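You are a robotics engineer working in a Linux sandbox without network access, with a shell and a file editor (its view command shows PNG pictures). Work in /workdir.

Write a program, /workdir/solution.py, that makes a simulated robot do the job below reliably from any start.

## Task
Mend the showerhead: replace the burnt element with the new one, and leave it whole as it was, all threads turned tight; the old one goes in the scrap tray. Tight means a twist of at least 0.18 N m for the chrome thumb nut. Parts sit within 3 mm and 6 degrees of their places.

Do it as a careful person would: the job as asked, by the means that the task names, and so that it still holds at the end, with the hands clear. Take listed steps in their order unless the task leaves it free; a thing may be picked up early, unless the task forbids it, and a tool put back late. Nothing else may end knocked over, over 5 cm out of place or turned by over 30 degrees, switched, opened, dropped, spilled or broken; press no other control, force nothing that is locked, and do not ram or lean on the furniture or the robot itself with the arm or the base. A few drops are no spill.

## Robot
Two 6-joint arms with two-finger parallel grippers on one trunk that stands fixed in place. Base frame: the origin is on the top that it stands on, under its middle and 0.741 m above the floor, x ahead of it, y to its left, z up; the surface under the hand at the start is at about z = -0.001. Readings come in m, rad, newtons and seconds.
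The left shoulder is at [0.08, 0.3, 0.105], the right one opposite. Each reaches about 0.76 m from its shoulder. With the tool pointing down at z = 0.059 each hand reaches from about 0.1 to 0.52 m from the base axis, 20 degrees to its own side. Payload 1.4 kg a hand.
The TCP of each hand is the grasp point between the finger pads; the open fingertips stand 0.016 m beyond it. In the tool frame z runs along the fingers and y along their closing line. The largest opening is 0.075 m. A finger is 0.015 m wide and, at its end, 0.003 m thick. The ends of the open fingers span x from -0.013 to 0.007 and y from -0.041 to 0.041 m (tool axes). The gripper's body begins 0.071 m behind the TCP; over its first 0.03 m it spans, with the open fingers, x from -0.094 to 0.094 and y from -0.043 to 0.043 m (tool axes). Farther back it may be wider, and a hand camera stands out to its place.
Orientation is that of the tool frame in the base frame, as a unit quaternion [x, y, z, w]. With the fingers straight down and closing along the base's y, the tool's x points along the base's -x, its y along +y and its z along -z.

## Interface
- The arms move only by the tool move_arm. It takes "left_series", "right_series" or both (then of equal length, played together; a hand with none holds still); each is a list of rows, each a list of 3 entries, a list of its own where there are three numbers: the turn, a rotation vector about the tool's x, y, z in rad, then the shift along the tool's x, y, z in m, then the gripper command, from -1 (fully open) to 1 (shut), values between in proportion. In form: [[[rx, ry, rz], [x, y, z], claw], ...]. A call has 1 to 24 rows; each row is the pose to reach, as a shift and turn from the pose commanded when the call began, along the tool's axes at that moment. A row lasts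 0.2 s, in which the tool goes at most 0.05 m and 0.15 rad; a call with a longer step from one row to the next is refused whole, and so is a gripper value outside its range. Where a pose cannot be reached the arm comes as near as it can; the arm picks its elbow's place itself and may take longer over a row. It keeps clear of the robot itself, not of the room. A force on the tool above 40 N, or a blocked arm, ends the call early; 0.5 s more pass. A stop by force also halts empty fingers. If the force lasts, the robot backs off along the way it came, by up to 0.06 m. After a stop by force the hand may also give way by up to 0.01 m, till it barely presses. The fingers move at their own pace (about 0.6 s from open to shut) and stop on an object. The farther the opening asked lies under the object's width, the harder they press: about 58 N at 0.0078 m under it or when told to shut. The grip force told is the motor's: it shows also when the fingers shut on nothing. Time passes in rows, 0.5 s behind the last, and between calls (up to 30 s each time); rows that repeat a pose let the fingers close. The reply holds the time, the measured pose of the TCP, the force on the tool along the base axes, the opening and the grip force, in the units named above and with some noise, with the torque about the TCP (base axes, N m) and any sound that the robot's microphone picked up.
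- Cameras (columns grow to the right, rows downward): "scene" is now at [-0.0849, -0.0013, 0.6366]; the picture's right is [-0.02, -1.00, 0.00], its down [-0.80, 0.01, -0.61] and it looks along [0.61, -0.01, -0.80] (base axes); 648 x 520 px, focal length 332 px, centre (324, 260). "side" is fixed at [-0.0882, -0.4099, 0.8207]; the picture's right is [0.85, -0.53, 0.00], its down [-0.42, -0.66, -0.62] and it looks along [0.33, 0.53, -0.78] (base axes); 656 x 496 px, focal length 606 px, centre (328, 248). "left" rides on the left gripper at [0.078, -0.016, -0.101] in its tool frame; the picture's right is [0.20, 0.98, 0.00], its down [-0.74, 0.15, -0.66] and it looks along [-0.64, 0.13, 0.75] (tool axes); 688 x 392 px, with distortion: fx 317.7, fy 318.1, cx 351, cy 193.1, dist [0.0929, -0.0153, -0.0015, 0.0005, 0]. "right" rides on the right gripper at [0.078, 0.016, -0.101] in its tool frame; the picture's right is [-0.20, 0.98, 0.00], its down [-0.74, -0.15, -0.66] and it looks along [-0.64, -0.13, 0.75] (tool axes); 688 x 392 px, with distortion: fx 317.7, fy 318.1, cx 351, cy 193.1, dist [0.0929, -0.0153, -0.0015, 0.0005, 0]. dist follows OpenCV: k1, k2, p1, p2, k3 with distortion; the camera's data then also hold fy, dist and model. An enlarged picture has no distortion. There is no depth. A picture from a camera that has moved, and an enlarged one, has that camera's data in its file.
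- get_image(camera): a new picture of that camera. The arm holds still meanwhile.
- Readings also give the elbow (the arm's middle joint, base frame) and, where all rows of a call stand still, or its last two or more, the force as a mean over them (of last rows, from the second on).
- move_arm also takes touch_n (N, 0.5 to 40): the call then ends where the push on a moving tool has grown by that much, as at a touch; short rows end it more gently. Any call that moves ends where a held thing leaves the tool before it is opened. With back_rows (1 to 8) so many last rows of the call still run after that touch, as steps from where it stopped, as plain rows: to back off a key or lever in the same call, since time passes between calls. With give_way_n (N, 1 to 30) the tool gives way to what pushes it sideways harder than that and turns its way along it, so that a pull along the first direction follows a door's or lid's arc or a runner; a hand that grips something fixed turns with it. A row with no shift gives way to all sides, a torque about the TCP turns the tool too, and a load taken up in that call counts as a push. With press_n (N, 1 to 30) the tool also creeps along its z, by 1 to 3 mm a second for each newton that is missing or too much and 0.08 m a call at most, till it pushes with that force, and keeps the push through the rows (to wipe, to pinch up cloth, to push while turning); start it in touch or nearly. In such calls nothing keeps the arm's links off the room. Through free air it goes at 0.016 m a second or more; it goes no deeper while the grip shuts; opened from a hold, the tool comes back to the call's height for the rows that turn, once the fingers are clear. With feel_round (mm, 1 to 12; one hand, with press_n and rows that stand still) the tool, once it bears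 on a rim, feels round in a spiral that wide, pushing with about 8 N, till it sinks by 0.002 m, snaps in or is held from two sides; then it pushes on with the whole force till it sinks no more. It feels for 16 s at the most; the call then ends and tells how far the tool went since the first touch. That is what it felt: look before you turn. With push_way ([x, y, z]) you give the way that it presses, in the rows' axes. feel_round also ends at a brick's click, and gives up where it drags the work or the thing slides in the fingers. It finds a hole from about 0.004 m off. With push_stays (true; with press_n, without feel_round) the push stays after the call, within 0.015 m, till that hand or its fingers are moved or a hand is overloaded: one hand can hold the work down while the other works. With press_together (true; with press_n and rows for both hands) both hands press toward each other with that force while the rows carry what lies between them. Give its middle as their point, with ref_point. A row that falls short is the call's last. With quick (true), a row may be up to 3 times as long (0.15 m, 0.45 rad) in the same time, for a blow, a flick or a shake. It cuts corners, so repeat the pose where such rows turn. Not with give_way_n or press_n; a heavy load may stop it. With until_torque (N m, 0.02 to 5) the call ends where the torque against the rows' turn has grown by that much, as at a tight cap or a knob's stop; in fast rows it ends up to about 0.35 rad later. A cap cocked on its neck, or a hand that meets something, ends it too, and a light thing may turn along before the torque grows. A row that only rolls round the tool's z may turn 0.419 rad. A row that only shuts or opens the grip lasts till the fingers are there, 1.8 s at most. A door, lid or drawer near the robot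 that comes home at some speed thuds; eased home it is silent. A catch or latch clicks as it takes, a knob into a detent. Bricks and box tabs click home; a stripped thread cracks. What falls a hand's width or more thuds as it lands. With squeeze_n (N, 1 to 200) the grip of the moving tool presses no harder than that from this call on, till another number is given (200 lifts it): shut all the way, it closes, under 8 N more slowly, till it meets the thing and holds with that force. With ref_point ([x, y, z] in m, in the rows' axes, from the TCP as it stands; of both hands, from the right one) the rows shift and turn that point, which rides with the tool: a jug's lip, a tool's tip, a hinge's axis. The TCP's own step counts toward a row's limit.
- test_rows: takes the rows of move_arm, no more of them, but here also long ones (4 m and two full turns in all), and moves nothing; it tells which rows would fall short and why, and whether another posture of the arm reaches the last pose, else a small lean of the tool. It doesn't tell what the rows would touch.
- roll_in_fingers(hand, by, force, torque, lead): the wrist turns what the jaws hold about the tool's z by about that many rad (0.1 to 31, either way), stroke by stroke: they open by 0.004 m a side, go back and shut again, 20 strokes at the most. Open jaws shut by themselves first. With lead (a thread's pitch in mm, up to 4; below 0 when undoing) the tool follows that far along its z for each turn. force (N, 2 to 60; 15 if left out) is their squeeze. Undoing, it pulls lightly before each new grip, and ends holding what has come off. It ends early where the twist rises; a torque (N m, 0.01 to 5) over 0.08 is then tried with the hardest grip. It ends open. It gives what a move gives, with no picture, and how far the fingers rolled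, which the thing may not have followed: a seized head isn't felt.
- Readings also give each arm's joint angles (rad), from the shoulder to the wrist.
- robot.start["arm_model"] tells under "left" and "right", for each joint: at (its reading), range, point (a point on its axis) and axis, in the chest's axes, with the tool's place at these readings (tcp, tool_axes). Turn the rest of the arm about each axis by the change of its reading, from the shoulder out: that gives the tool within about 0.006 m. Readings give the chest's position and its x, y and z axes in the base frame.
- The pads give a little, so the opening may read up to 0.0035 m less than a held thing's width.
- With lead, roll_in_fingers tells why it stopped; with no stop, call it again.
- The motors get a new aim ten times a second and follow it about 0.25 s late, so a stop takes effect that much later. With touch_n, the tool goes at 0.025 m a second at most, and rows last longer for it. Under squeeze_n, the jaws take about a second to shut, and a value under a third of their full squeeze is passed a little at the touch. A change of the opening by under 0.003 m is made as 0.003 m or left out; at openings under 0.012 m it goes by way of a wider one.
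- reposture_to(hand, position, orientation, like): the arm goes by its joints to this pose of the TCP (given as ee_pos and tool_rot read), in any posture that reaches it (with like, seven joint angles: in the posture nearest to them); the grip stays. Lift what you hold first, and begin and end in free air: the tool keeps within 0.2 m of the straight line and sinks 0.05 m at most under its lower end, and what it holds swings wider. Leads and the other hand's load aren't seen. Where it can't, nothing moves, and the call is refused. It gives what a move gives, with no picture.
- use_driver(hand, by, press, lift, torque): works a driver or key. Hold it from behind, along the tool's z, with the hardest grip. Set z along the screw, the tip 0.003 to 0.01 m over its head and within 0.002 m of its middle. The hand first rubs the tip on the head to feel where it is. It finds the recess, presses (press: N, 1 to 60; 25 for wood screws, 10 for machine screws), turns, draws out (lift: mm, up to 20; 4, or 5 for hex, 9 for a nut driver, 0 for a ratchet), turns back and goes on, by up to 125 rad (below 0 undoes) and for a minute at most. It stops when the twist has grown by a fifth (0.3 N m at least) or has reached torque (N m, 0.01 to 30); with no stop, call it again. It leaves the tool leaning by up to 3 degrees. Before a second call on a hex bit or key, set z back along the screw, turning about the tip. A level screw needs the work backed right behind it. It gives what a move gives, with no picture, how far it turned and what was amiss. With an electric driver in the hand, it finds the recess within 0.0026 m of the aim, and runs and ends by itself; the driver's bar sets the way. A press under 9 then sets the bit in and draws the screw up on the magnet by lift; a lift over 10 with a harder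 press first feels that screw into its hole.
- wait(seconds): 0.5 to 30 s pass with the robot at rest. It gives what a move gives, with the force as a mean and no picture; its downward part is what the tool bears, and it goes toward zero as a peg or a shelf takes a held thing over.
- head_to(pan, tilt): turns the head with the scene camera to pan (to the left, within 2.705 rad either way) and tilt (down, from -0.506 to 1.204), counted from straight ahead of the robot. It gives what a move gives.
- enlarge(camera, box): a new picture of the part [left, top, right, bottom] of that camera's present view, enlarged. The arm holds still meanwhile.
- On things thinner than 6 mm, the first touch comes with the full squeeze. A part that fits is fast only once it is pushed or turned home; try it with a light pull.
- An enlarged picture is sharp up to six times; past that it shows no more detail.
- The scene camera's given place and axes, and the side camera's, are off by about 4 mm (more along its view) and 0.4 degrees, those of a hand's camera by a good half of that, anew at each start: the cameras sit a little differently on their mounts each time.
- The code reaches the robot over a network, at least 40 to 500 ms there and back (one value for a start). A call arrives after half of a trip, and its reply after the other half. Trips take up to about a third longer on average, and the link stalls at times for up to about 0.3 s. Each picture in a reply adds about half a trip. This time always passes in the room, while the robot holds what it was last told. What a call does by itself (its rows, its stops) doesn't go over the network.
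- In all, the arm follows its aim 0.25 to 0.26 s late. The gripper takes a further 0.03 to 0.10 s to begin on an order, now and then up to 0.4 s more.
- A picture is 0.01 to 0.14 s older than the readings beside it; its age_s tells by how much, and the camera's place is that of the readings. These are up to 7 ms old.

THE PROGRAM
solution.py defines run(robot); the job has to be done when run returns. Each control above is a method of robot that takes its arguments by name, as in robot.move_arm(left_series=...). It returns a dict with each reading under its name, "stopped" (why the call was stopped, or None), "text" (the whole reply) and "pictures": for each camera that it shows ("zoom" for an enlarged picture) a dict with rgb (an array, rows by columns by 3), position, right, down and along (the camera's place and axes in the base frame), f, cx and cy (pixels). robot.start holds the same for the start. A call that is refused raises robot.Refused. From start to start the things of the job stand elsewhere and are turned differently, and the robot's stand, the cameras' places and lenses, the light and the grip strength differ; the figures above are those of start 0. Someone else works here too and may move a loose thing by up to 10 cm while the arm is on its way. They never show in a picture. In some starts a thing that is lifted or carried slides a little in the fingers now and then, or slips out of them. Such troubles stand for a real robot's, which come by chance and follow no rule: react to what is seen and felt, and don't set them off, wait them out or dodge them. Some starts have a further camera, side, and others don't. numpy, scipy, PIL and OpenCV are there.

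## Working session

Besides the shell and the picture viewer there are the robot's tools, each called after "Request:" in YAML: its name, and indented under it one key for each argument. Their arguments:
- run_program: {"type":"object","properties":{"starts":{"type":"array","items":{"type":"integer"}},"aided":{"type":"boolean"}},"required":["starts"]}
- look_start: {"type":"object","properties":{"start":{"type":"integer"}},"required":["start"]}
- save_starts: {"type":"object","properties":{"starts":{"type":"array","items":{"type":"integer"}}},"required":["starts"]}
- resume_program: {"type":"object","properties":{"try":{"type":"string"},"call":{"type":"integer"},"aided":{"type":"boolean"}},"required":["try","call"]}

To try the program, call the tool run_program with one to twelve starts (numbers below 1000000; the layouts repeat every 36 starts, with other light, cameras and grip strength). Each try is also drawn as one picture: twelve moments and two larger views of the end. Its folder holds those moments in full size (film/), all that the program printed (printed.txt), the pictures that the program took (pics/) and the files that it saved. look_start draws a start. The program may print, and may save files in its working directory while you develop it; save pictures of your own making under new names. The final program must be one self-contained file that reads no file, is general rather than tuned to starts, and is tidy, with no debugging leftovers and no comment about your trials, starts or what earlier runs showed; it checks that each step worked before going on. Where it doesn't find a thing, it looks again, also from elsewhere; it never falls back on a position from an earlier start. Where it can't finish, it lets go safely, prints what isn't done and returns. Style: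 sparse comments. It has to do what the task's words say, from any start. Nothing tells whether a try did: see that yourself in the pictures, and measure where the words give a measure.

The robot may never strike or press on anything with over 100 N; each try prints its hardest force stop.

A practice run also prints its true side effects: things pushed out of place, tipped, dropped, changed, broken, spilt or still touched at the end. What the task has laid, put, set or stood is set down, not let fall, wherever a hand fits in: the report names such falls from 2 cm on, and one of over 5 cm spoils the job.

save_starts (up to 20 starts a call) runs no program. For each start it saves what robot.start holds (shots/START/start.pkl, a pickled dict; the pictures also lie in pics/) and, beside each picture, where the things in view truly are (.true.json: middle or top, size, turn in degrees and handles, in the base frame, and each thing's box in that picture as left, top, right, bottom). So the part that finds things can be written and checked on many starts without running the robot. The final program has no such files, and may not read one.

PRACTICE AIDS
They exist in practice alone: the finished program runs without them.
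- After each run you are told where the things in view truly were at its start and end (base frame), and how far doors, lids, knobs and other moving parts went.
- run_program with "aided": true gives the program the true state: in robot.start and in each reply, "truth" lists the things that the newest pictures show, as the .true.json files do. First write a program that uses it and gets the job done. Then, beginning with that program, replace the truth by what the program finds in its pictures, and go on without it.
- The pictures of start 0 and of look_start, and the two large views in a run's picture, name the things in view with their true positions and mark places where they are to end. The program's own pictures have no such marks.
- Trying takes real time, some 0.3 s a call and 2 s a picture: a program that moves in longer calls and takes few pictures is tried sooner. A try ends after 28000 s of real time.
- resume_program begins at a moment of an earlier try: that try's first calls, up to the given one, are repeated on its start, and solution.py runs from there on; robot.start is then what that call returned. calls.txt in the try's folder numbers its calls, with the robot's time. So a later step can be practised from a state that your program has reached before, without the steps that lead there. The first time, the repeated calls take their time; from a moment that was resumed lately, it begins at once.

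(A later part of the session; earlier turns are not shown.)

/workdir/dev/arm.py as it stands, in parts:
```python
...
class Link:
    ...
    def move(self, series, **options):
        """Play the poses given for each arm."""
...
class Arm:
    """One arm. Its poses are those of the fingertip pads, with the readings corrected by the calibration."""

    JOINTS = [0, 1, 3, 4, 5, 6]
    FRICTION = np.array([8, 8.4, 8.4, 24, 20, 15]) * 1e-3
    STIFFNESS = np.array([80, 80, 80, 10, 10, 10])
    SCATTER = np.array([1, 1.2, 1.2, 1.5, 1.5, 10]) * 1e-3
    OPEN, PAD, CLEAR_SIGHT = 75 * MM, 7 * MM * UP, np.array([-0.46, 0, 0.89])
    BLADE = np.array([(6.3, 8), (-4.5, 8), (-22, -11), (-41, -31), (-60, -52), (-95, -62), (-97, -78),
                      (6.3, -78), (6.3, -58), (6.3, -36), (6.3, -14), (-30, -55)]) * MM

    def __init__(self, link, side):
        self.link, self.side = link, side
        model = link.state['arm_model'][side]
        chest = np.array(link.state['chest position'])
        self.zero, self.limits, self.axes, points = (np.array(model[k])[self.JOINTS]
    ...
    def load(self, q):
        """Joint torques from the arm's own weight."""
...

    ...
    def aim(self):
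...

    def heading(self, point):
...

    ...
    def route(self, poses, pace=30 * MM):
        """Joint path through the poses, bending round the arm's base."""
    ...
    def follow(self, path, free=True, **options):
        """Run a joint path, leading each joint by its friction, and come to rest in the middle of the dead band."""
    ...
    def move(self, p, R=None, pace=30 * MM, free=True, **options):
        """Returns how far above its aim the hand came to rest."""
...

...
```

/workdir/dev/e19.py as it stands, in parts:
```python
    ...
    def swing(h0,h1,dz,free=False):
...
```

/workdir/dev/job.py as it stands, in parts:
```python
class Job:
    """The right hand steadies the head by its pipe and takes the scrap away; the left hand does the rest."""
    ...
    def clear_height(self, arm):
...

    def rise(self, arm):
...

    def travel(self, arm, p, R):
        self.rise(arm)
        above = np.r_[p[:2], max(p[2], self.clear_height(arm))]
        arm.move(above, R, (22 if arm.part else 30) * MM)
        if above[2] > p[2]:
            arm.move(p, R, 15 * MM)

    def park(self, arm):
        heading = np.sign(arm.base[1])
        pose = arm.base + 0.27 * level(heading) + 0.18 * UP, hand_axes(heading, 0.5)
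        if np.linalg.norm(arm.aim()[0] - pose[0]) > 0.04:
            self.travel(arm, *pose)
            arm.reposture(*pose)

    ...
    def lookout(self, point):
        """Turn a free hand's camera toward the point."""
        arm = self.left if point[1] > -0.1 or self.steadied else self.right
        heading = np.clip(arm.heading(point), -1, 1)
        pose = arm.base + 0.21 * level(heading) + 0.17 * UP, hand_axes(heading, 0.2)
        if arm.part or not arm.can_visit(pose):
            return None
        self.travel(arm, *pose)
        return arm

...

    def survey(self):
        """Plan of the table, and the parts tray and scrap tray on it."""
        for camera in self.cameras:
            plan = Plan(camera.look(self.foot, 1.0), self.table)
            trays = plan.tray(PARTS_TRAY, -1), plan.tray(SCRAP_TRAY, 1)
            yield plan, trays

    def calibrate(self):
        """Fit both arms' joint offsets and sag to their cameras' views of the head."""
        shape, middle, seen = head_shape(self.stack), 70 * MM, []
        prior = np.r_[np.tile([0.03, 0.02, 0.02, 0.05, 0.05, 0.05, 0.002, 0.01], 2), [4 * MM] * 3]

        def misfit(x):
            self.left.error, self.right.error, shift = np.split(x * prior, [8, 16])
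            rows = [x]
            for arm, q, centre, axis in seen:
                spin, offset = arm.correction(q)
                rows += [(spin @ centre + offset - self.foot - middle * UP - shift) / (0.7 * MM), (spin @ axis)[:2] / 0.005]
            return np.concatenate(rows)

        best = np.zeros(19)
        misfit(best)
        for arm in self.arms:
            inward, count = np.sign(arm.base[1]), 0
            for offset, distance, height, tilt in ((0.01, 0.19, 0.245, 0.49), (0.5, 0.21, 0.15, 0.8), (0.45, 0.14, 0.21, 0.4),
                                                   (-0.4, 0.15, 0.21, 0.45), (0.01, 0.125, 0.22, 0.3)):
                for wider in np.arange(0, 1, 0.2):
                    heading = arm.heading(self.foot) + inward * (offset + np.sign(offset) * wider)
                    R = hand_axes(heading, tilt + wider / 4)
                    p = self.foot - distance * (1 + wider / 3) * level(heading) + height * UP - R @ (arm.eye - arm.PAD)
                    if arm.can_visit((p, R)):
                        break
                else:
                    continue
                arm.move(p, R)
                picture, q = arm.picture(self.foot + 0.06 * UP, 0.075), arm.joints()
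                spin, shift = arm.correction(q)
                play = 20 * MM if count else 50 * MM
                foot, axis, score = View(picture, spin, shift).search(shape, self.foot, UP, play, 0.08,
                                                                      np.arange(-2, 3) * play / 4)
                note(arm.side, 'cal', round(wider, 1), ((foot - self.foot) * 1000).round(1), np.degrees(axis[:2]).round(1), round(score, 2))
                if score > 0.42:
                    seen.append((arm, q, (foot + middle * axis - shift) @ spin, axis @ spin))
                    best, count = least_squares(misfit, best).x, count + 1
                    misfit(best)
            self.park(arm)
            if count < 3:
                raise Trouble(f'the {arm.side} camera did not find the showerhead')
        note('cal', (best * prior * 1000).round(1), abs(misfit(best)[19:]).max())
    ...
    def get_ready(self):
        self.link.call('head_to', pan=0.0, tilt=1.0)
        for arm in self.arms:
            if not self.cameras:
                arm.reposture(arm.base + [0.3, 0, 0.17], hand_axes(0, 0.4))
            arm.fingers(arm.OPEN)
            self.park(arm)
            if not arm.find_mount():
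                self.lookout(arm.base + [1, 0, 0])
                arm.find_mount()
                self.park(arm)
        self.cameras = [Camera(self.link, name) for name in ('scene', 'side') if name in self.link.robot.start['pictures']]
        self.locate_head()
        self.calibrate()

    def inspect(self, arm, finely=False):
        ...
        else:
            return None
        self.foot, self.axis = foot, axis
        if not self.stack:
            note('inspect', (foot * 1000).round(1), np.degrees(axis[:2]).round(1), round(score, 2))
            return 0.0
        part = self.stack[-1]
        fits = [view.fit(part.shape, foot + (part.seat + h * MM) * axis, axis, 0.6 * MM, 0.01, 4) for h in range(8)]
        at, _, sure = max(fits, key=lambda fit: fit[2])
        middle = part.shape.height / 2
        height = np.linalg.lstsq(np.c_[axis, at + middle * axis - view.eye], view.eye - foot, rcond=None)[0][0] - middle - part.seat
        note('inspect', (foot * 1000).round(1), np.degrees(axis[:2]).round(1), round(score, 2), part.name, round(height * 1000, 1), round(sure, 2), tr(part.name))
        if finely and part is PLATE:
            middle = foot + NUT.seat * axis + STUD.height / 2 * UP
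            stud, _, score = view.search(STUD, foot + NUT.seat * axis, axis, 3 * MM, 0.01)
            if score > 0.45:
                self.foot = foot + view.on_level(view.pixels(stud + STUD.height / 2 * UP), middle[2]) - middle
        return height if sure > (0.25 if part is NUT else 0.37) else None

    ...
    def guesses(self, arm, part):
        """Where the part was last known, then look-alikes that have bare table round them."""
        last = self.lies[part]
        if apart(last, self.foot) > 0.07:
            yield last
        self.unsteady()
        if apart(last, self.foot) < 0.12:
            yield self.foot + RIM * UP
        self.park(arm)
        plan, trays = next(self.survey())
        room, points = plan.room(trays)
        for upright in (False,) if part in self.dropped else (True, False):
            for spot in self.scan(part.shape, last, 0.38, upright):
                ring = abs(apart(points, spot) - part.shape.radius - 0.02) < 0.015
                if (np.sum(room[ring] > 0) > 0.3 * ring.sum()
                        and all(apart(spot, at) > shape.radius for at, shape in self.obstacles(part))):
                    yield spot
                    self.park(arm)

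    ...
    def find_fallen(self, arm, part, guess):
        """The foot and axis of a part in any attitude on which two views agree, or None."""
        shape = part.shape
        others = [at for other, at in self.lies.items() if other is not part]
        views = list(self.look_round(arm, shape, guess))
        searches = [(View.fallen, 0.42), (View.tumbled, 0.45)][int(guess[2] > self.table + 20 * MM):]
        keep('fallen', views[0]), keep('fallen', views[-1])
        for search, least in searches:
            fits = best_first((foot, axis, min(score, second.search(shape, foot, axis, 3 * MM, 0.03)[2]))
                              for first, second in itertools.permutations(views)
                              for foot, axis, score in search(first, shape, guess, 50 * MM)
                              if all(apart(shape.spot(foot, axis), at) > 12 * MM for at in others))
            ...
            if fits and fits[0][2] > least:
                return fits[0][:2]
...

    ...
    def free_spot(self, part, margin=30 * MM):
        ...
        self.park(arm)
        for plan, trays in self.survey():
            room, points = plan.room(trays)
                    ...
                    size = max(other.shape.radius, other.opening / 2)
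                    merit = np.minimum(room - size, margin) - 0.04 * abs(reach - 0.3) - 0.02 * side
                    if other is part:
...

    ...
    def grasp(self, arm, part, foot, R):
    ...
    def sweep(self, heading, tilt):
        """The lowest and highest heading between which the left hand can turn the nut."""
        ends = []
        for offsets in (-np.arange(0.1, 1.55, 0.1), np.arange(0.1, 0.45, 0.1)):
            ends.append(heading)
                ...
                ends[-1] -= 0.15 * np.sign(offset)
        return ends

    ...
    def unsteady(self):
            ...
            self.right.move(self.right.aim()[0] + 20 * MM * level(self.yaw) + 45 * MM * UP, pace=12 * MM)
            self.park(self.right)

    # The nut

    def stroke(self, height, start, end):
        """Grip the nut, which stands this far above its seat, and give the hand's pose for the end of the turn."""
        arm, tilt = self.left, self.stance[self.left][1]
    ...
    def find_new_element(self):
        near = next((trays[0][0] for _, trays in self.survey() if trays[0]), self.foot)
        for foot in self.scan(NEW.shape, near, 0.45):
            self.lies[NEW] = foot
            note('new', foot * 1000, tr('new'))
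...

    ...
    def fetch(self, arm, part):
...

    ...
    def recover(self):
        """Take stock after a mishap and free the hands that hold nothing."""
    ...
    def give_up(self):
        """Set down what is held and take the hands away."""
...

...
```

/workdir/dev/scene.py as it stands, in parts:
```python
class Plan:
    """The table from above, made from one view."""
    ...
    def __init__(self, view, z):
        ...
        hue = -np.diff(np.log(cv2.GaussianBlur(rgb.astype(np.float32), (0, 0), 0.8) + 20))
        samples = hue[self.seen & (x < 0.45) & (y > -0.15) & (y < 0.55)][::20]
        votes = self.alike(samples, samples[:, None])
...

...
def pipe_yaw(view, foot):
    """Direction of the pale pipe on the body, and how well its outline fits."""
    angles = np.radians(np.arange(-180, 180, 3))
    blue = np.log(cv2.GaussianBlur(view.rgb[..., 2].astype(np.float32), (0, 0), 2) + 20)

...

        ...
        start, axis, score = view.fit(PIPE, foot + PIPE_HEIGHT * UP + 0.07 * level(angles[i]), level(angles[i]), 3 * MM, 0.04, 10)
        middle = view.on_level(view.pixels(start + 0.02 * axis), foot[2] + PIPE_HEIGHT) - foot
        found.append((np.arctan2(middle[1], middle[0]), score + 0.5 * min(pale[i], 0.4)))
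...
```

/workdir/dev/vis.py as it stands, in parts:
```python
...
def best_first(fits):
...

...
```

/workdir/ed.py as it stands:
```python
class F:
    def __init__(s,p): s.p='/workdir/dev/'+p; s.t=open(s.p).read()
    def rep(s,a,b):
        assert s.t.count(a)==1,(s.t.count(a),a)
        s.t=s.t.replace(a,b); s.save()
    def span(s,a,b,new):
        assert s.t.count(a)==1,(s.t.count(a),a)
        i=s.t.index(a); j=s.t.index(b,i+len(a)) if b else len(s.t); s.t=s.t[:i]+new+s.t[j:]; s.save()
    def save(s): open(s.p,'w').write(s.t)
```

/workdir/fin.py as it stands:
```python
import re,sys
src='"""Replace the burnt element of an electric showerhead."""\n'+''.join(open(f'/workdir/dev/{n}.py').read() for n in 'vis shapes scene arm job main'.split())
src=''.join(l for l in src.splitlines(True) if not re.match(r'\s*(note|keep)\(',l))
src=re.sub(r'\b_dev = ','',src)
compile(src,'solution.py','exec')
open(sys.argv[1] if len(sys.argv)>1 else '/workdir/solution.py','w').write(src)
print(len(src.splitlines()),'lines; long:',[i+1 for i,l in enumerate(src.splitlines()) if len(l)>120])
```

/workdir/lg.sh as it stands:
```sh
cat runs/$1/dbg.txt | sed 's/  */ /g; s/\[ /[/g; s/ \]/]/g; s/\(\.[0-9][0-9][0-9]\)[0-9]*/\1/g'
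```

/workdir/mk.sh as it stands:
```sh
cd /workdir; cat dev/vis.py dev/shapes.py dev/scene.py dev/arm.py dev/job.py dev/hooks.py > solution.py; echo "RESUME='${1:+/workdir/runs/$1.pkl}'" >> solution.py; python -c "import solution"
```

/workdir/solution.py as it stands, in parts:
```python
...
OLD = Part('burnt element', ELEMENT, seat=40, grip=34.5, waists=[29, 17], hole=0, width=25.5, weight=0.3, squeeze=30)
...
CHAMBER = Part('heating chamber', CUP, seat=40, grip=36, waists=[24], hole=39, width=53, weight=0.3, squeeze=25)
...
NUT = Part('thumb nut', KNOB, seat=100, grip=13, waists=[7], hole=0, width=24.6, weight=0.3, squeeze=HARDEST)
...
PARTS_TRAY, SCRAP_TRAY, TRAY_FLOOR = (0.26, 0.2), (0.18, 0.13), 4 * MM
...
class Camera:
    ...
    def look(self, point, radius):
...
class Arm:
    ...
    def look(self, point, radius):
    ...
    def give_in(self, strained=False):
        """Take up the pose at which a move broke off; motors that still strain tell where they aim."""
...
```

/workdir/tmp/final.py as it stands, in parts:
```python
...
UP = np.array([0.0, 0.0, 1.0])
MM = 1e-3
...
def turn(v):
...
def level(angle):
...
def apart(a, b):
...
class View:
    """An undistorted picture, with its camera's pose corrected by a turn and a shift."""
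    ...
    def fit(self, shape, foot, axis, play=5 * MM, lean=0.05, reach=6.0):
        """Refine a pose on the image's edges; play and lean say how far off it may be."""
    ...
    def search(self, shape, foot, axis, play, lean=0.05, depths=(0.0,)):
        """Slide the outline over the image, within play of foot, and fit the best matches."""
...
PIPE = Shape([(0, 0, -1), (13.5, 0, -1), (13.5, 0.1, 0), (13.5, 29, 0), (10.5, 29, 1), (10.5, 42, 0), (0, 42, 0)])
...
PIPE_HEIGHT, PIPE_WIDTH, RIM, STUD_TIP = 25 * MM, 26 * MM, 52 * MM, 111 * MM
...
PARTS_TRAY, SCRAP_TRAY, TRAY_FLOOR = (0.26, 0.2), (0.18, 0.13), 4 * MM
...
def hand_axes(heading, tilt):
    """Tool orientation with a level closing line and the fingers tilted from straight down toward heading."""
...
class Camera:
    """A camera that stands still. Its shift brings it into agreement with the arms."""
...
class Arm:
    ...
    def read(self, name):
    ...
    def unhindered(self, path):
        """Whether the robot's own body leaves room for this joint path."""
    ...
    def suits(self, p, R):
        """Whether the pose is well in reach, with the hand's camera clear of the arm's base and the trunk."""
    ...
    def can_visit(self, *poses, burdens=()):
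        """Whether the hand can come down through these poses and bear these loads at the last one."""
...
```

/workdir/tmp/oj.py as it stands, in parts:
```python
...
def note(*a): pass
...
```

```bash
cd /workdir; ./lg.sh 047_start13 | sed -n '/=== DROP/,$p'| grep -vE '^( down|spot|find|lift|tilt|MOVED| pull| press|pipe|inspect \[|held|pinch|laid|seat| on )'| sed 's/array//g; s/) body:.*leaflet/ leaflet/' | cut -c1-190 | head -54
```

```text
=== DROP spray plate [0.02, 0.035]
dropped 482 plate:[314 146 77] y-80 t30
inspect failed 0.178
inspect failed 0.185
inspect failed 0.204
fallen [288.348 111.492 44.124] [(([298., 129., 54.]), ([0.25, 0.43, 0.86]), 0.74)] [0.74, 0.74, 0.74, 0.74, 0.74, 0.74, 0.74, 0.52] plate:[314 146 77] y-80 t30
regrip -1.45 [310.931 151.777 99.779] [0.91 -0.41 -0.06] [-0.18 -0.25 -0.95] [-0.19 0.98 -0.] [-0.22 -0.04 -0.98] [-0. -0. 1.]
refined [0.325 1.065 -0.32] 0.763
fallen [346.503 361.619 -3.632] [(([350., 362., -6.]), ([0.01, -0.01, 1.]), 0.76)] [0.76, 0.76, 0.5, 0.49, 0.31, 0.26, 0.24, 0.22] plate:[358 366 22] y36 t0
peck [0. 0. 0.] #588 miss=[0.5 -0.1 0.7] F=[-0.3 0.3 -0.6] Tz=0.01 w=29.1 plate:[298 115 86] y29 t0
=== DROP thumb nut [0, 0.025]
dropped 621 nut:[375 211 0] y-46 t0
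head [288.516 112.048 -7.387] 0.74 -84.7 0.78 body:[301 88 47] y-85 t0
fallen [289.996 111.909 44.094] [(([341., 63., 57.]), ([-0.47, 0.43, -0.77]), 0.44)] [0.44, 0.36, 0.33, 0.29, 0.21, 0.19, 0.18, 0.17] nut:[375 211 0] y-46 t0
fallen [368.108 207.535 -10.865] [(([366., 205., -9.]), ([0., -0., 1.]), 0.6)] [0.6, 0.6, 0.35, 0.34, 0.33, 0.33, 0.32, 0.32] nut:[375 211 0] y-46 t0
head [290.548 112.676 -7.382] 0.75 -84.8 0.8 body:[303 89 47] y-85 t0
peck [0. 0. 0.] #740 miss=[0.2 1.4 7.6] F=[-0.4 -1.2 4.9] Tz=0.0 w=24.5 nut:[300 117 111] y-25 t1
peck [0. 0. 0.] #754 miss=[0.3 0.8 7.4] F=[0.7 -0.5 4.7] Tz=0.0 w=24.5 nut:[300 117 111] y-25 t0
peck [2.988 0.272 0.] #761 miss=[0. 0.8 2.4] F=[1.1 -0.4 2.9] Tz=-0.02 w=24.5 nut:[302 117 106] y-25 t0
start #765 miss=[0.7 -0.6 2.1] F=[-0.9 1.2 0.9] Tz=0.03 w=24.5 nut:[303 117 106] y-111 t0
 tug 0.006 4.7
STOP 910 stopped in row 3 (left hand): the torque grew by the amount asked; the commanded pose is now the measured one [0.301, 0.108, 0.116] [0.303, 0.029, 0.033]
 tw 0.12 2.8 24.7 63.0
 tw 0.1 3.3 24.7 60.0
 tw 0.13 3.7 24.8 57.0
 tw 0.34 4.1 24.8 53.0
 tw 0.32 4.6 24.8 51.0
 tw 0.25 4.1 24.8 51.0
== 6 end 935 1684.3
== DONE 935 body:[307 90 47] y-86 t0 | plate:[305 117 64] y28 t0 | new:[247 390 13] y99 t0 | nut:[305 118 100] y-36 t0 | tray:[311 375 -2] y-89 t0 | tray:[288 -125 -2] y-100 t0 | leaflet:[54
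```

```bash
cd /workdir && python - <<'EOF'
import pickle,glob
for r in ['046_start13','047_start13']+[d[5:] for d in sorted(glob.glob('runs/043_*'))]:
    last=None;pt=None;out=[]
    for tag,p,T in pickle.load(open(f'runs/{r}/views.pkl','rb')):
        l=T.get('shower head leaflet')
        if l:
            c=(tuple(l['centre']),l['yaw'])
            if c!=last and last: out.append((pt,tag,c))
            last=c
        pt=tag
    print(r,out)
EOF
grep -n "" runs/047_start13/calls.txt | sed -n '1,3p' | cut -c1-200
```

```text
046_start13 [('regrip 713', 'fallen 742', ((0.551, 0.047, 0.124), -89.0))]
047_start13 [('inspect 597', 'find 604', ((0.549, 0.051, 0.124), -89.0))]
043_start12 []
043_start13 [('inspect 649', 'find 656', ((0.55, 0.051, 0.124), -89.0))]
043_start15 []
043_start17 []
043_start2 []
043_start3 []
043_start36 []
043_start37 []
043_start42 []
043_start43 []
043_start45 []
043_start8 []
1:1 1.3 s head_to
2:2 2.6 s reposture_to
3:3 3.7 s move_arm
```

```bash
cd /workdir && cat > tmp/e.py <<'EOF'
from ed import F
f=F('job.py')
f.span('    def travel(self','    def park','''    def travel(self, arm, p, R):
        """Go over the things on the table, with the hand drawn in for a wide swing."""
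        self.rise(arm)
        above = np.r_[p[:2], max(p[2], self.clear_height(arm))]
        wide = abs(arm.heading(p) - arm.heading(arm.aim()[0])) > 0.3
        corners = [(arm.base + arm.SWING * level(arm.heading(end)) + (end[2] - arm.base[2]) * UP, S)
                   for end, S in (arm.aim(), (above, R)) if wide and apart(end, arm.base) > arm.SWING]
        arm.follow(arm.route(corners + [(above, R)], (22 if arm.part else 30) * MM))
        if above[2] > p[2]:
            arm.move(p, R, 15 * MM)

''')
f.rep("(end[2] - arm.base[2]) * UP","end[2] * UP")
f.rep("0.04 * abs(reach - 0.3)","0.08 * abs(reach - 0.3)")
f.rep("(View.tumbled, 0.45)","(View.tumbled, 0.47)")
F('arm.py').rep("    OPEN, PAD, CLEAR_SIGHT = 75 * MM, 7 * MM * UP,","    OPEN, SWING, PAD, CLEAR_SIGHT = 75 * MM, 0.35, 7 * MM * UP,")
EOF
PYTHONPATH=. python tmp/e.py; grep -n "def follow" -A20 dev/arm.py; python fin.py tmp/final.py; awk 'length>120{print FNR": "$0}' tmp/final.py
```

```text
280:    def follow(self, path, free=True, **options):
281-        """Run a joint path, leading each joint by its friction, and come to rest in the middle of the dead band."""
282-        if np.abs(np.subtract(path, path[0])).max() > 0.1 and not self.unhindered(path):
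283-            raise Trouble(f'the {self.side} arm has no room to move')
284-        rows, lead = [], np.zeros(6)
285-        for before, q in zip(path, path[1:]):
286-            way = np.clip((q - before) * (len(path) - 1) / 0.004, -1, 1)
287-            lead += np.clip(way - lead, -0.5, 0.5)
288-            back, forth = self.drag(q)
289-            rows.append(q + (back * (1 - lead) + forth * (1 + lead)) / 2)
290-        rows += [q + (back * (1 - way) + forth * (1 + way)) / 2] * 4 + [q + (back + forth) / 2]
291-        self.goal, start = q, self.joints()
292-        self.play(rows, **options)
293-        if free:
294-            end = self.joints()
295-            self.learn(np.trunc(way) * (abs(end - start) > 0.004), q - end, 0.5)
296-
297-    def move(self, p, R=None, pace=30 * MM, free=True, **options):
298-        """Returns how far above its aim the hand came to rest."""
299-        self.follow(self.route([(p, self.aim()[1] if R is None else R)], pace), free, **options)
300-        return self.pose()[0][2] - p[2]
1626 lines; long: [371, 379, 842, 849, 894, 899, 926, 1225, 1229, 1380, 1443, 1468]
371:         line = foot + PIPE_HEIGHT * UP + np.outer(np.arange(70, 96, 3) * MM, level(angle)) + side * level(angle + np.pi / 2)
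379:         start, axis, score = view.fit(PIPE, foot + PIPE_HEIGHT * UP + 0.07 * level(angles[i]), level(angles[i]), 3 * MM, 0.04, 10)
842:                 rows += [(spin @ centre + offset - self.foot - middle * UP - shift) / (0.7 * MM), (spin @ axis)[:2] / 0.005]
849:             for offset, distance, height, tilt in ((0.01, 0.19, 0.245, 0.49), (0.5, 0.21, 0.15, 0.8), (0.45, 0.14, 0.21, 0.4),
894:         self.cameras = [Camera(self.link, name) for name in ('scene', 'side') if name in self.link.robot.start['pictures']]
899:         """Measure the head closely. Returns how far its top part stands above its seat, or None if that is not there."""
926:         height = np.linalg.lstsq(np.c_[axis, at + middle * axis - view.eye], view.eye - foot, rcond=None)[0][0] - middle - part.seat
1225:                 if not all(self.left.suits(self.foot + h * UP, hand_axes(heading + offset, tilt)) for h in (0.11, 0.135)):
1229:                     [(self.foot + 0.11 * UP + 10 * MM * level(self.yaw), hand_axes(h, tilt)) for h in (heading, ends[-1])])):
1380:         self.grasp(arm, part, self.foot + (part.seat + part.grip) * self.axis - part.grip * UP, hand_axes(*self.stance[arm]))
1443:         spots = [middle + turn(yaw * UP) @ [x, y, TRAY_FLOOR] for x in np.arange(-4, 5) * 0.01 for y in (-0.015, 0, 0.015)]
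1468:         found, axis, score = max((view.search(part.shape, p - part.grip * axis, axis, 6 * MM, 0.05, np.arange(-4, 5, 2) * MM)
```

```bash
cd /workdir && cat > tmp/e.py <<'EOF'
from ed import F
f=F('job.py')
f.rep('''        corners = [(arm.base + arm.SWING * level(arm.heading(end)) + end[2] * UP, S)
                   for end, S in (arm.aim(), (above, R)) if wide and apart(end, arm.base) > arm.SWING]
''','''        corners = [(arm.base + arm.SWING * level(arm.heading(end)) + end[2] * UP, S)
                   for end, S in (arm.aim(), (above, R)) if wide and apart(end, arm.base) > arm.SWING and end[0] > 0.3]
''')
f.rep('''                rows += [(spin @ centre + offset - self.foot - middle * UP - shift) / (0.7 * MM), (spin @ axis)[:2] / 0.005]
''','''                miss = spin @ centre + offset - self.foot - middle * UP - shift
                rows += [miss / (0.7 * MM), (spin @ axis)[:2] / 0.005]
''')
f.span('''            inward, count = np.sign(arm.base[1]), 0''','''                picture, q =''','''            count = 0
            for pose in self.viewpoints(arm):
                arm.move(*pose)
''')
f.rep('''    def calibrate(self):''','''    def viewpoints(self, arm):
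        """Poses from which the hand's camera sees the head from different sides."""
        views = ((0.01, 0.19, 0.245, 0.49), (0.5, 0.21, 0.15, 0.8), (0.45, 0.14, 0.21, 0.4), (-0.4, 0.15, 0.21, 0.45),
                 (0.01, 0.125, 0.22, 0.3))
        for offset, distance, height, tilt in views:
            for wider in np.arange(0, 1, 0.2):
                heading = arm.heading(self.foot) + np.sign(arm.base[1]) * (offset + np.sign(offset) * wider)
                R = hand_axes(heading, tilt + wider / 4)
                p = self.foot - distance * (1 + wider / 3) * level(heading) + height * UP - R @ (arm.eye - arm.PAD)
                if arm.can_visit((p, R)):
                    yield p, R
                    break

    def calibrate(self):''')
f.rep("note(arm.side, 'cal', round(wider, 1), ","note(arm.side, 'cal', ")
f.rep('''        self.cameras = [Camera(self.link, name) for name in ('scene', 'side') if name in self.link.robot.start['pictures']]
''','''        pictures = self.link.robot.start['pictures']
        self.cameras = [Camera(self.link, name) for name in ('scene', 'side') if name in pictures]
''')
f.rep('''"""Measure the head closely. Returns how far its top part stands above its seat, or None if that is not there."""''','''"""Measure the head closely. Returns how far its top part stands above its seat, or None if it is missing."""''')
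f.rep('''        middle = part.shape.height / 2
        height = np.linalg.lstsq(np.c_[axis, at + middle * axis - view.eye], view.eye - foot, rcond=None)[0][0] - middle - part.seat
''','''        half = part.shape.height / 2
        ray = at + half * axis - view.eye
        height = np.linalg.lstsq(np.c_[axis, ray], view.eye - foot, rcond=None)[0][0] - half - part.seat
''')
f.rep("at, _, sure = max(fits, key=lambda fit: fit[2])","at, _, sure = best_first(fits)[0]")
f.span('''        ends = []
''','''        return ends''','''        arm, ends = self.left, []
        nearer = self.foot + 0.11 * UP + 10 * MM * level(self.yaw)
        for offsets in (-np.arange(0.1, 1.55, 0.1), np.arange(0.1, 0.45, 0.1)):
            end = heading
            for offset in offsets:
                if not all(arm.suits(self.foot + h * UP, hand_axes(heading + offset, tilt)) for h in (0.11, 0.135)):
                    break
                end = heading + offset
            while (self.steadied and abs(end - heading) > 0.25
                   and not arm.unhindered(arm.route([(nearer, hand_axes(h, tilt)) for h in (heading, end)]))):
                end -= 0.15 * np.sign(offset)
            ends.append(end)
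''')
f.rep('''        self.grasp(arm, part, self.foot + (part.seat + part.grip) * self.axis - part.grip * UP, hand_axes(*self.stance[arm]))
''','''        grip = self.foot + (part.seat + part.grip) * self.axis
        self.grasp(arm, part, grip - part.grip * UP, hand_axes(*self.stance[arm]))
''')
f.rep('''        spots = [middle + turn(yaw * UP) @ [x, y, TRAY_FLOOR] for x in np.arange(-4, 5) * 0.01 for y in (-0.015, 0, 0.015)]
''','''        spots = [middle + turn(yaw * UP) @ [x, y, TRAY_FLOOR]
                 for x in np.arange(-4, 5) * 0.01 for y in (-0.015, 0, 0.015)]
''')
f.span('''        found, axis, score = max((view.search(part.shape, p - part.grip * axis''','''        note('held\'''','''        fits = [view.search(part.shape, p - part.grip * axis, axis, 6 * MM, 0.05, np.arange(-4, 5, 2) * MM)
                for axis in turn(np.outer([0, -0.15, 0.15], R[:, 1])) @ upright]
        found, axis, score = best_first(fits)[0]
''')
f=F('scene.py')
f.rep('''        line = foot + PIPE_HEIGHT * UP + np.outer(np.arange(70, 96, 3) * MM, level(angle)) + side * level(angle + np.pi / 2)
''','''        line = root + np.outer(np.arange(70, 96, 3) * MM, level(angle)) + side * level(angle + np.pi / 2)
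''')
f.rep("    angles = np.radians(np.arange(-180, 180, 3))\n","    root, angles = foot + PIPE_HEIGHT * UP, np.radians(np.arange(-180, 180, 3))\n")
f.rep("view.fit(PIPE, foot + PIPE_HEIGHT * UP + 0.07","view.fit(PIPE, root + 0.07")
f.rep("foot[2] + PIPE_HEIGHT) - foot","root[2]) - foot")
EOF
PYTHONPATH=. python tmp/e.py; python fin.py tmp/final.py; cat > tmp/lint.py <<'EOF'
import ast,builtins,symtable,re,sys
src=open('/workdir/tmp/final.py').read(); t=ast.parse(src); top=symtable.symtable(src,'f','exec')
G={s.get_name() for s in top.get_symbols() if s.is_assigned() or s.is_imported() or s.is_namespace()}|set(dir(builtins))
def walk(s):
    for x in s.get_symbols():
        if x.is_global() and x.get_name() not in G: print('undefined',s.get_name(),x.get_name())
    for c in s.get_children(): walk(c)
walk(top)
for f in ast.walk(t):
    if isinstance(f,ast.FunctionDef):
        st={n.id for n in ast.walk(f) if isinstance(n,ast.Name) and isinstance(n.ctx,ast.Store)}|{a.arg for a in f.args.args}
        ld={n.id for n in ast.walk(f) if isinstance(n,ast.Name) and isinstance(n.ctx,ast.Load)}
        if st-ld-{'_','self'}: print('unused',f.name,st-ld-{'_','self'})
for w in set(re.findall(r'def (\w+)',src))|set(re.findall(r'\b[A-Z_]{2,}\b',src))|set(re.findall(r'self\.(\w+)',src)):
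    if len(re.findall(r'\b'+w+r'\b',src))<2: print('once',w)
EOF
python tmp/lint.py; ./mk.sh
```

```text
1638 lines; long: []
unused edges {'eye', 'axis', 'spacing'}
once TCP
once DIST_C
once run
once INTER_AREA
```

```bash
cd /workdir && cat > tmp/e.py <<'EOF'
from ed import F
f=F('job.py')
f.span('    def survey(self','    def viewpoints','''    def survey(self, arm):
        """Plans of the table with the parts tray and the scrap tray, by the fixed cameras and then by the arm's."""
        for camera in self.cameras + [None]:
            eye = camera or self.lookout(arm.base + level(0))
            if eye:
                plan = Plan(eye.look(self.foot, 1.0), self.table)
                yield plan, (plan.tray(PARTS_TRAY, -1), plan.tray(SCRAP_TRAY, 1))

''')
f.rep("self.lookout(arm.base + [1, 0, 0])","self.lookout(arm.base + level(0))")
f.rep('''"""Turn a free hand's camera toward the point."""''','''"""Turn a hand's camera toward the point. Returns that arm, or None."""''')
f.rep("if arm.part or not arm.can_visit(pose):","if not arm.can_visit(pose):")
f.rep("next(self.survey())","next(self.survey(arm))")
f.rep("for plan, trays in self.survey():","for plan, trays in self.survey(arm):")
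f.rep("for _, trays in self.survey() if","for _, trays in self.survey(self.left) if")
f.rep('''if trays[0]), self.foot)
''','''if trays[0]), self.foot)
        self.park(self.left)
''')
f.rep('''        self.park(self.right)
        for _ in range(2):
            for _, (_, tray) in self.survey():
                if tray:
                    return tray
''','''        self.park(self.right)
        for _, (_, tray) in self.survey(self.right):
            if tray:
                return tray
''')
F('scene.py').rep("samples = hue[self.seen & (x < 0.45) & (y > -0.15) & (y < 0.55)][::20]","samples = hue[self.seen & (x < 0.45) & (y > -0.15) & (y < 0.55)][::20]")
EOF
PYTHONPATH=. python tmp/e.py
cat > dev/x4.py <<'EOF'

def probe(self):
    L,R=self.arms; self.fast,self.dropped={OLD},set(); L.part=CHAMBER; self.stack.remove(CHAMBER); L.width=0; L.give_in(); NCALL[0]=338
    self.recover(); self.unsteady()
    for a in self.arms:
        for plan,trays in self.survey(a): note(a.side,plan.table,trays)
        self.park(a)
    self.steady=lambda:0
    self.fetch(L,NUT); self.travel(L,np.r_[self.foot[:2],.15],hand_axes(*self.stance[L])); self.give_up()
Job.steps=lambda self:[0]*5+[('probe',lambda:probe(self)),('end',lambda:0)]
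_p=Job.persist
Job.persist=lambda s,f,*a: f() if not a else _p(s,f,*a)
EOF
./mk.sh 034_start13/c5 && cat dev/x4.py >> solution.py && python -c "import solution"
```

```text
(no output)
```

Request:
resume_program:
  try: "034_start13"
  call: 338
  aided: true

```text
start 13: the program ran to its end; ended at 703 s after 76 calls; force stops 0; side effects: none; picture: runs/048_start13/film.png
truly, at the start (base frame, m): shower head body middle [0.305, 0.09, 0.047], turned -71.0 degrees; pale blue spray plate middle [0.296, 0.117, 0.064], turned -71.0 degrees; new element middle [0.247, 0.39, 0.013], turned 99.0 degrees; chrome thumb nut middle [0.296, 0.117, 0.1], turned -71.0 degrees; scrap tray inside top [0.288, -0.125, -0.005], turned -100.0 degrees; shower parts tray middle [0.311, 0.375, -0.002], turned -89.0 degrees; scrap tray middle [0.288, -0.125, -0.002], turned -100.0 degrees; shower head leaflet middle [0.542, 0.046, 0.124], turned -87.0 degrees
truly, at the end (base frame, m): shower head body middle [0.3, 0.088, 0.047], turned -85.0 degrees; grey heating chamber middle [0.297, 0.11, 0.076], turned -105.0 degrees; pale blue spray plate middle [0.355, 0.365, 0.022], turned -77.0 degrees; new element middle [0.247, 0.391, 0.013], turned 99.0 degrees; chrome thumb nut middle [0.384, 0.222, 0.0], turned -121.0 degrees; scrap tray inside top [0.288, -0.125, -0.005], turned -100.0 degrees; shower parts tray middle [0.311, 0.375, -0.002], turned -89.0 degrees; scrap tray middle [0.288, -0.125, -0.002], turned -100.0 degrees
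```

```bash
cd /workdir && ./lg.sh 048_start13 | grep -E '^(left|right|==|STOP|SHORT|TROU)' | sed 's/array//g; s/np.float64//g' | cut -c1-170; python fin.py && cp solution.py tmp/final.py && python tmp/lint.py; grep -n "#" solution.py; grep -nE "TRUTH|note|keep\(|print" solution.py; cp -r dev dev_old6
```

```text
== 5 probe 314 577.6
left [0.205 0.403] ((([0.303, 0.371, -0.008]), (0.0), (0.26, 0.2)), (([0.285, -0.13 , -0.008]), (-0.174), (0.18, 0.13)))
left [0.195 0.406] ((([0.303, 0.374, -0.008]), (0.0), (0.26, 0.2)), (([0.282, -0.127, -0.008]), (-0.139), (0.18, 0.13)))
left [0.179 0.429] ((([0.309, 0.374, -0.008]), (0.0), (0.26, 0.2)), None)
right [0.205 0.403] ((([0.303, 0.371, -0.008]), (0.0), (0.26, 0.2)), (([0.285, -0.13 , -0.008]), (-0.174), (0.18, 0.13)))
right [0.195 0.405] ((([0.303, 0.374, -0.008]), (0.0), (0.26, 0.2)), (([0.282, -0.127, -0.008]), (-0.139), (0.18, 0.13)))
right [0.201 0.394] (None, (([0.399, -0.157, -0.008]), (-0.244), (0.18, 0.13)))
== FAIL Traceback (most recent call last):
1639 lines; long: []
unused edges {'eye', 'axis', 'spacing'}
once DIST_C
once run
once INTER_AREA
once TCP
735:    # Moving about
779:    # Finding things
1060:    # Handling parts
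1194:    # Steadying the head
1298:    # The nut
1365:    # The steps
943:        """Check a part that was last known at the head; one that is not on the stud is noted as lying nearby."""
1637:            print(f'Stopped: {trouble}. Not done: {", ".join(name for name, *_ in steps[done:])}.')
1639:    print(f'The showerhead is mended; its thumb nut was tightened with {job.twist:.2f} N m.')
```

```bash
cd /workdir && ./lg.sh 048_start13 | tail -14 | cut -c1-170; ls runs/048_start13/pics | grep png | tr '\n' ' '
```

```text
spot [0.375 0.218 -0.008] 0.028
 down 12 0.5 nut:[385 221 13] y-122 t0
 down 8 1.7 nut:[384 221 10] y-122 t0
 down 4 -2.2 nut:[382 222 3] y-122 t0
 down 0 0.4 nut:[383 222 1] y-121 t0
 down -4 3.5 nut:[384 222 0] y-121 t0
 down -8 7.2 nut:[384 222 0] y-121 t0
laid [374.5 217. -9.] nut:[384 222 0] y-121 t0
== FAIL Traceback (most recent call last):
 File "solution.py", line 1702, in run
 P(open(f'c{i}.pkl','wb')).dump((job,i,NCALL[0],TRUTH)); note('==',i,name,NCALL[0],job.link.state['time'])
 ~~~~~~~~~~~~~~~~~~~~~~~~~~~~~~^^^^^^^^^^^^^^^^^^^^^^^^
AttributeError: Can't get local object 'probe.<locals>.<lambda>'

398_zoom.png 399_zoom.png 404_zoom.png 408_zoom.png 409_zoom.png 413_zoom.png 423_zoom.png 428_zoom.png 443_zoom.png 
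```

```bash
cd /workdir && python -c "
import cv2,numpy as np
cv2.imwrite('tmp/a.png',np.hstack([cv2.imread(f'runs/048_start13/pics/{n}_zoom.png')[::-1,::-1] for n in (404,413)]))"
```

```text
(no output)
```

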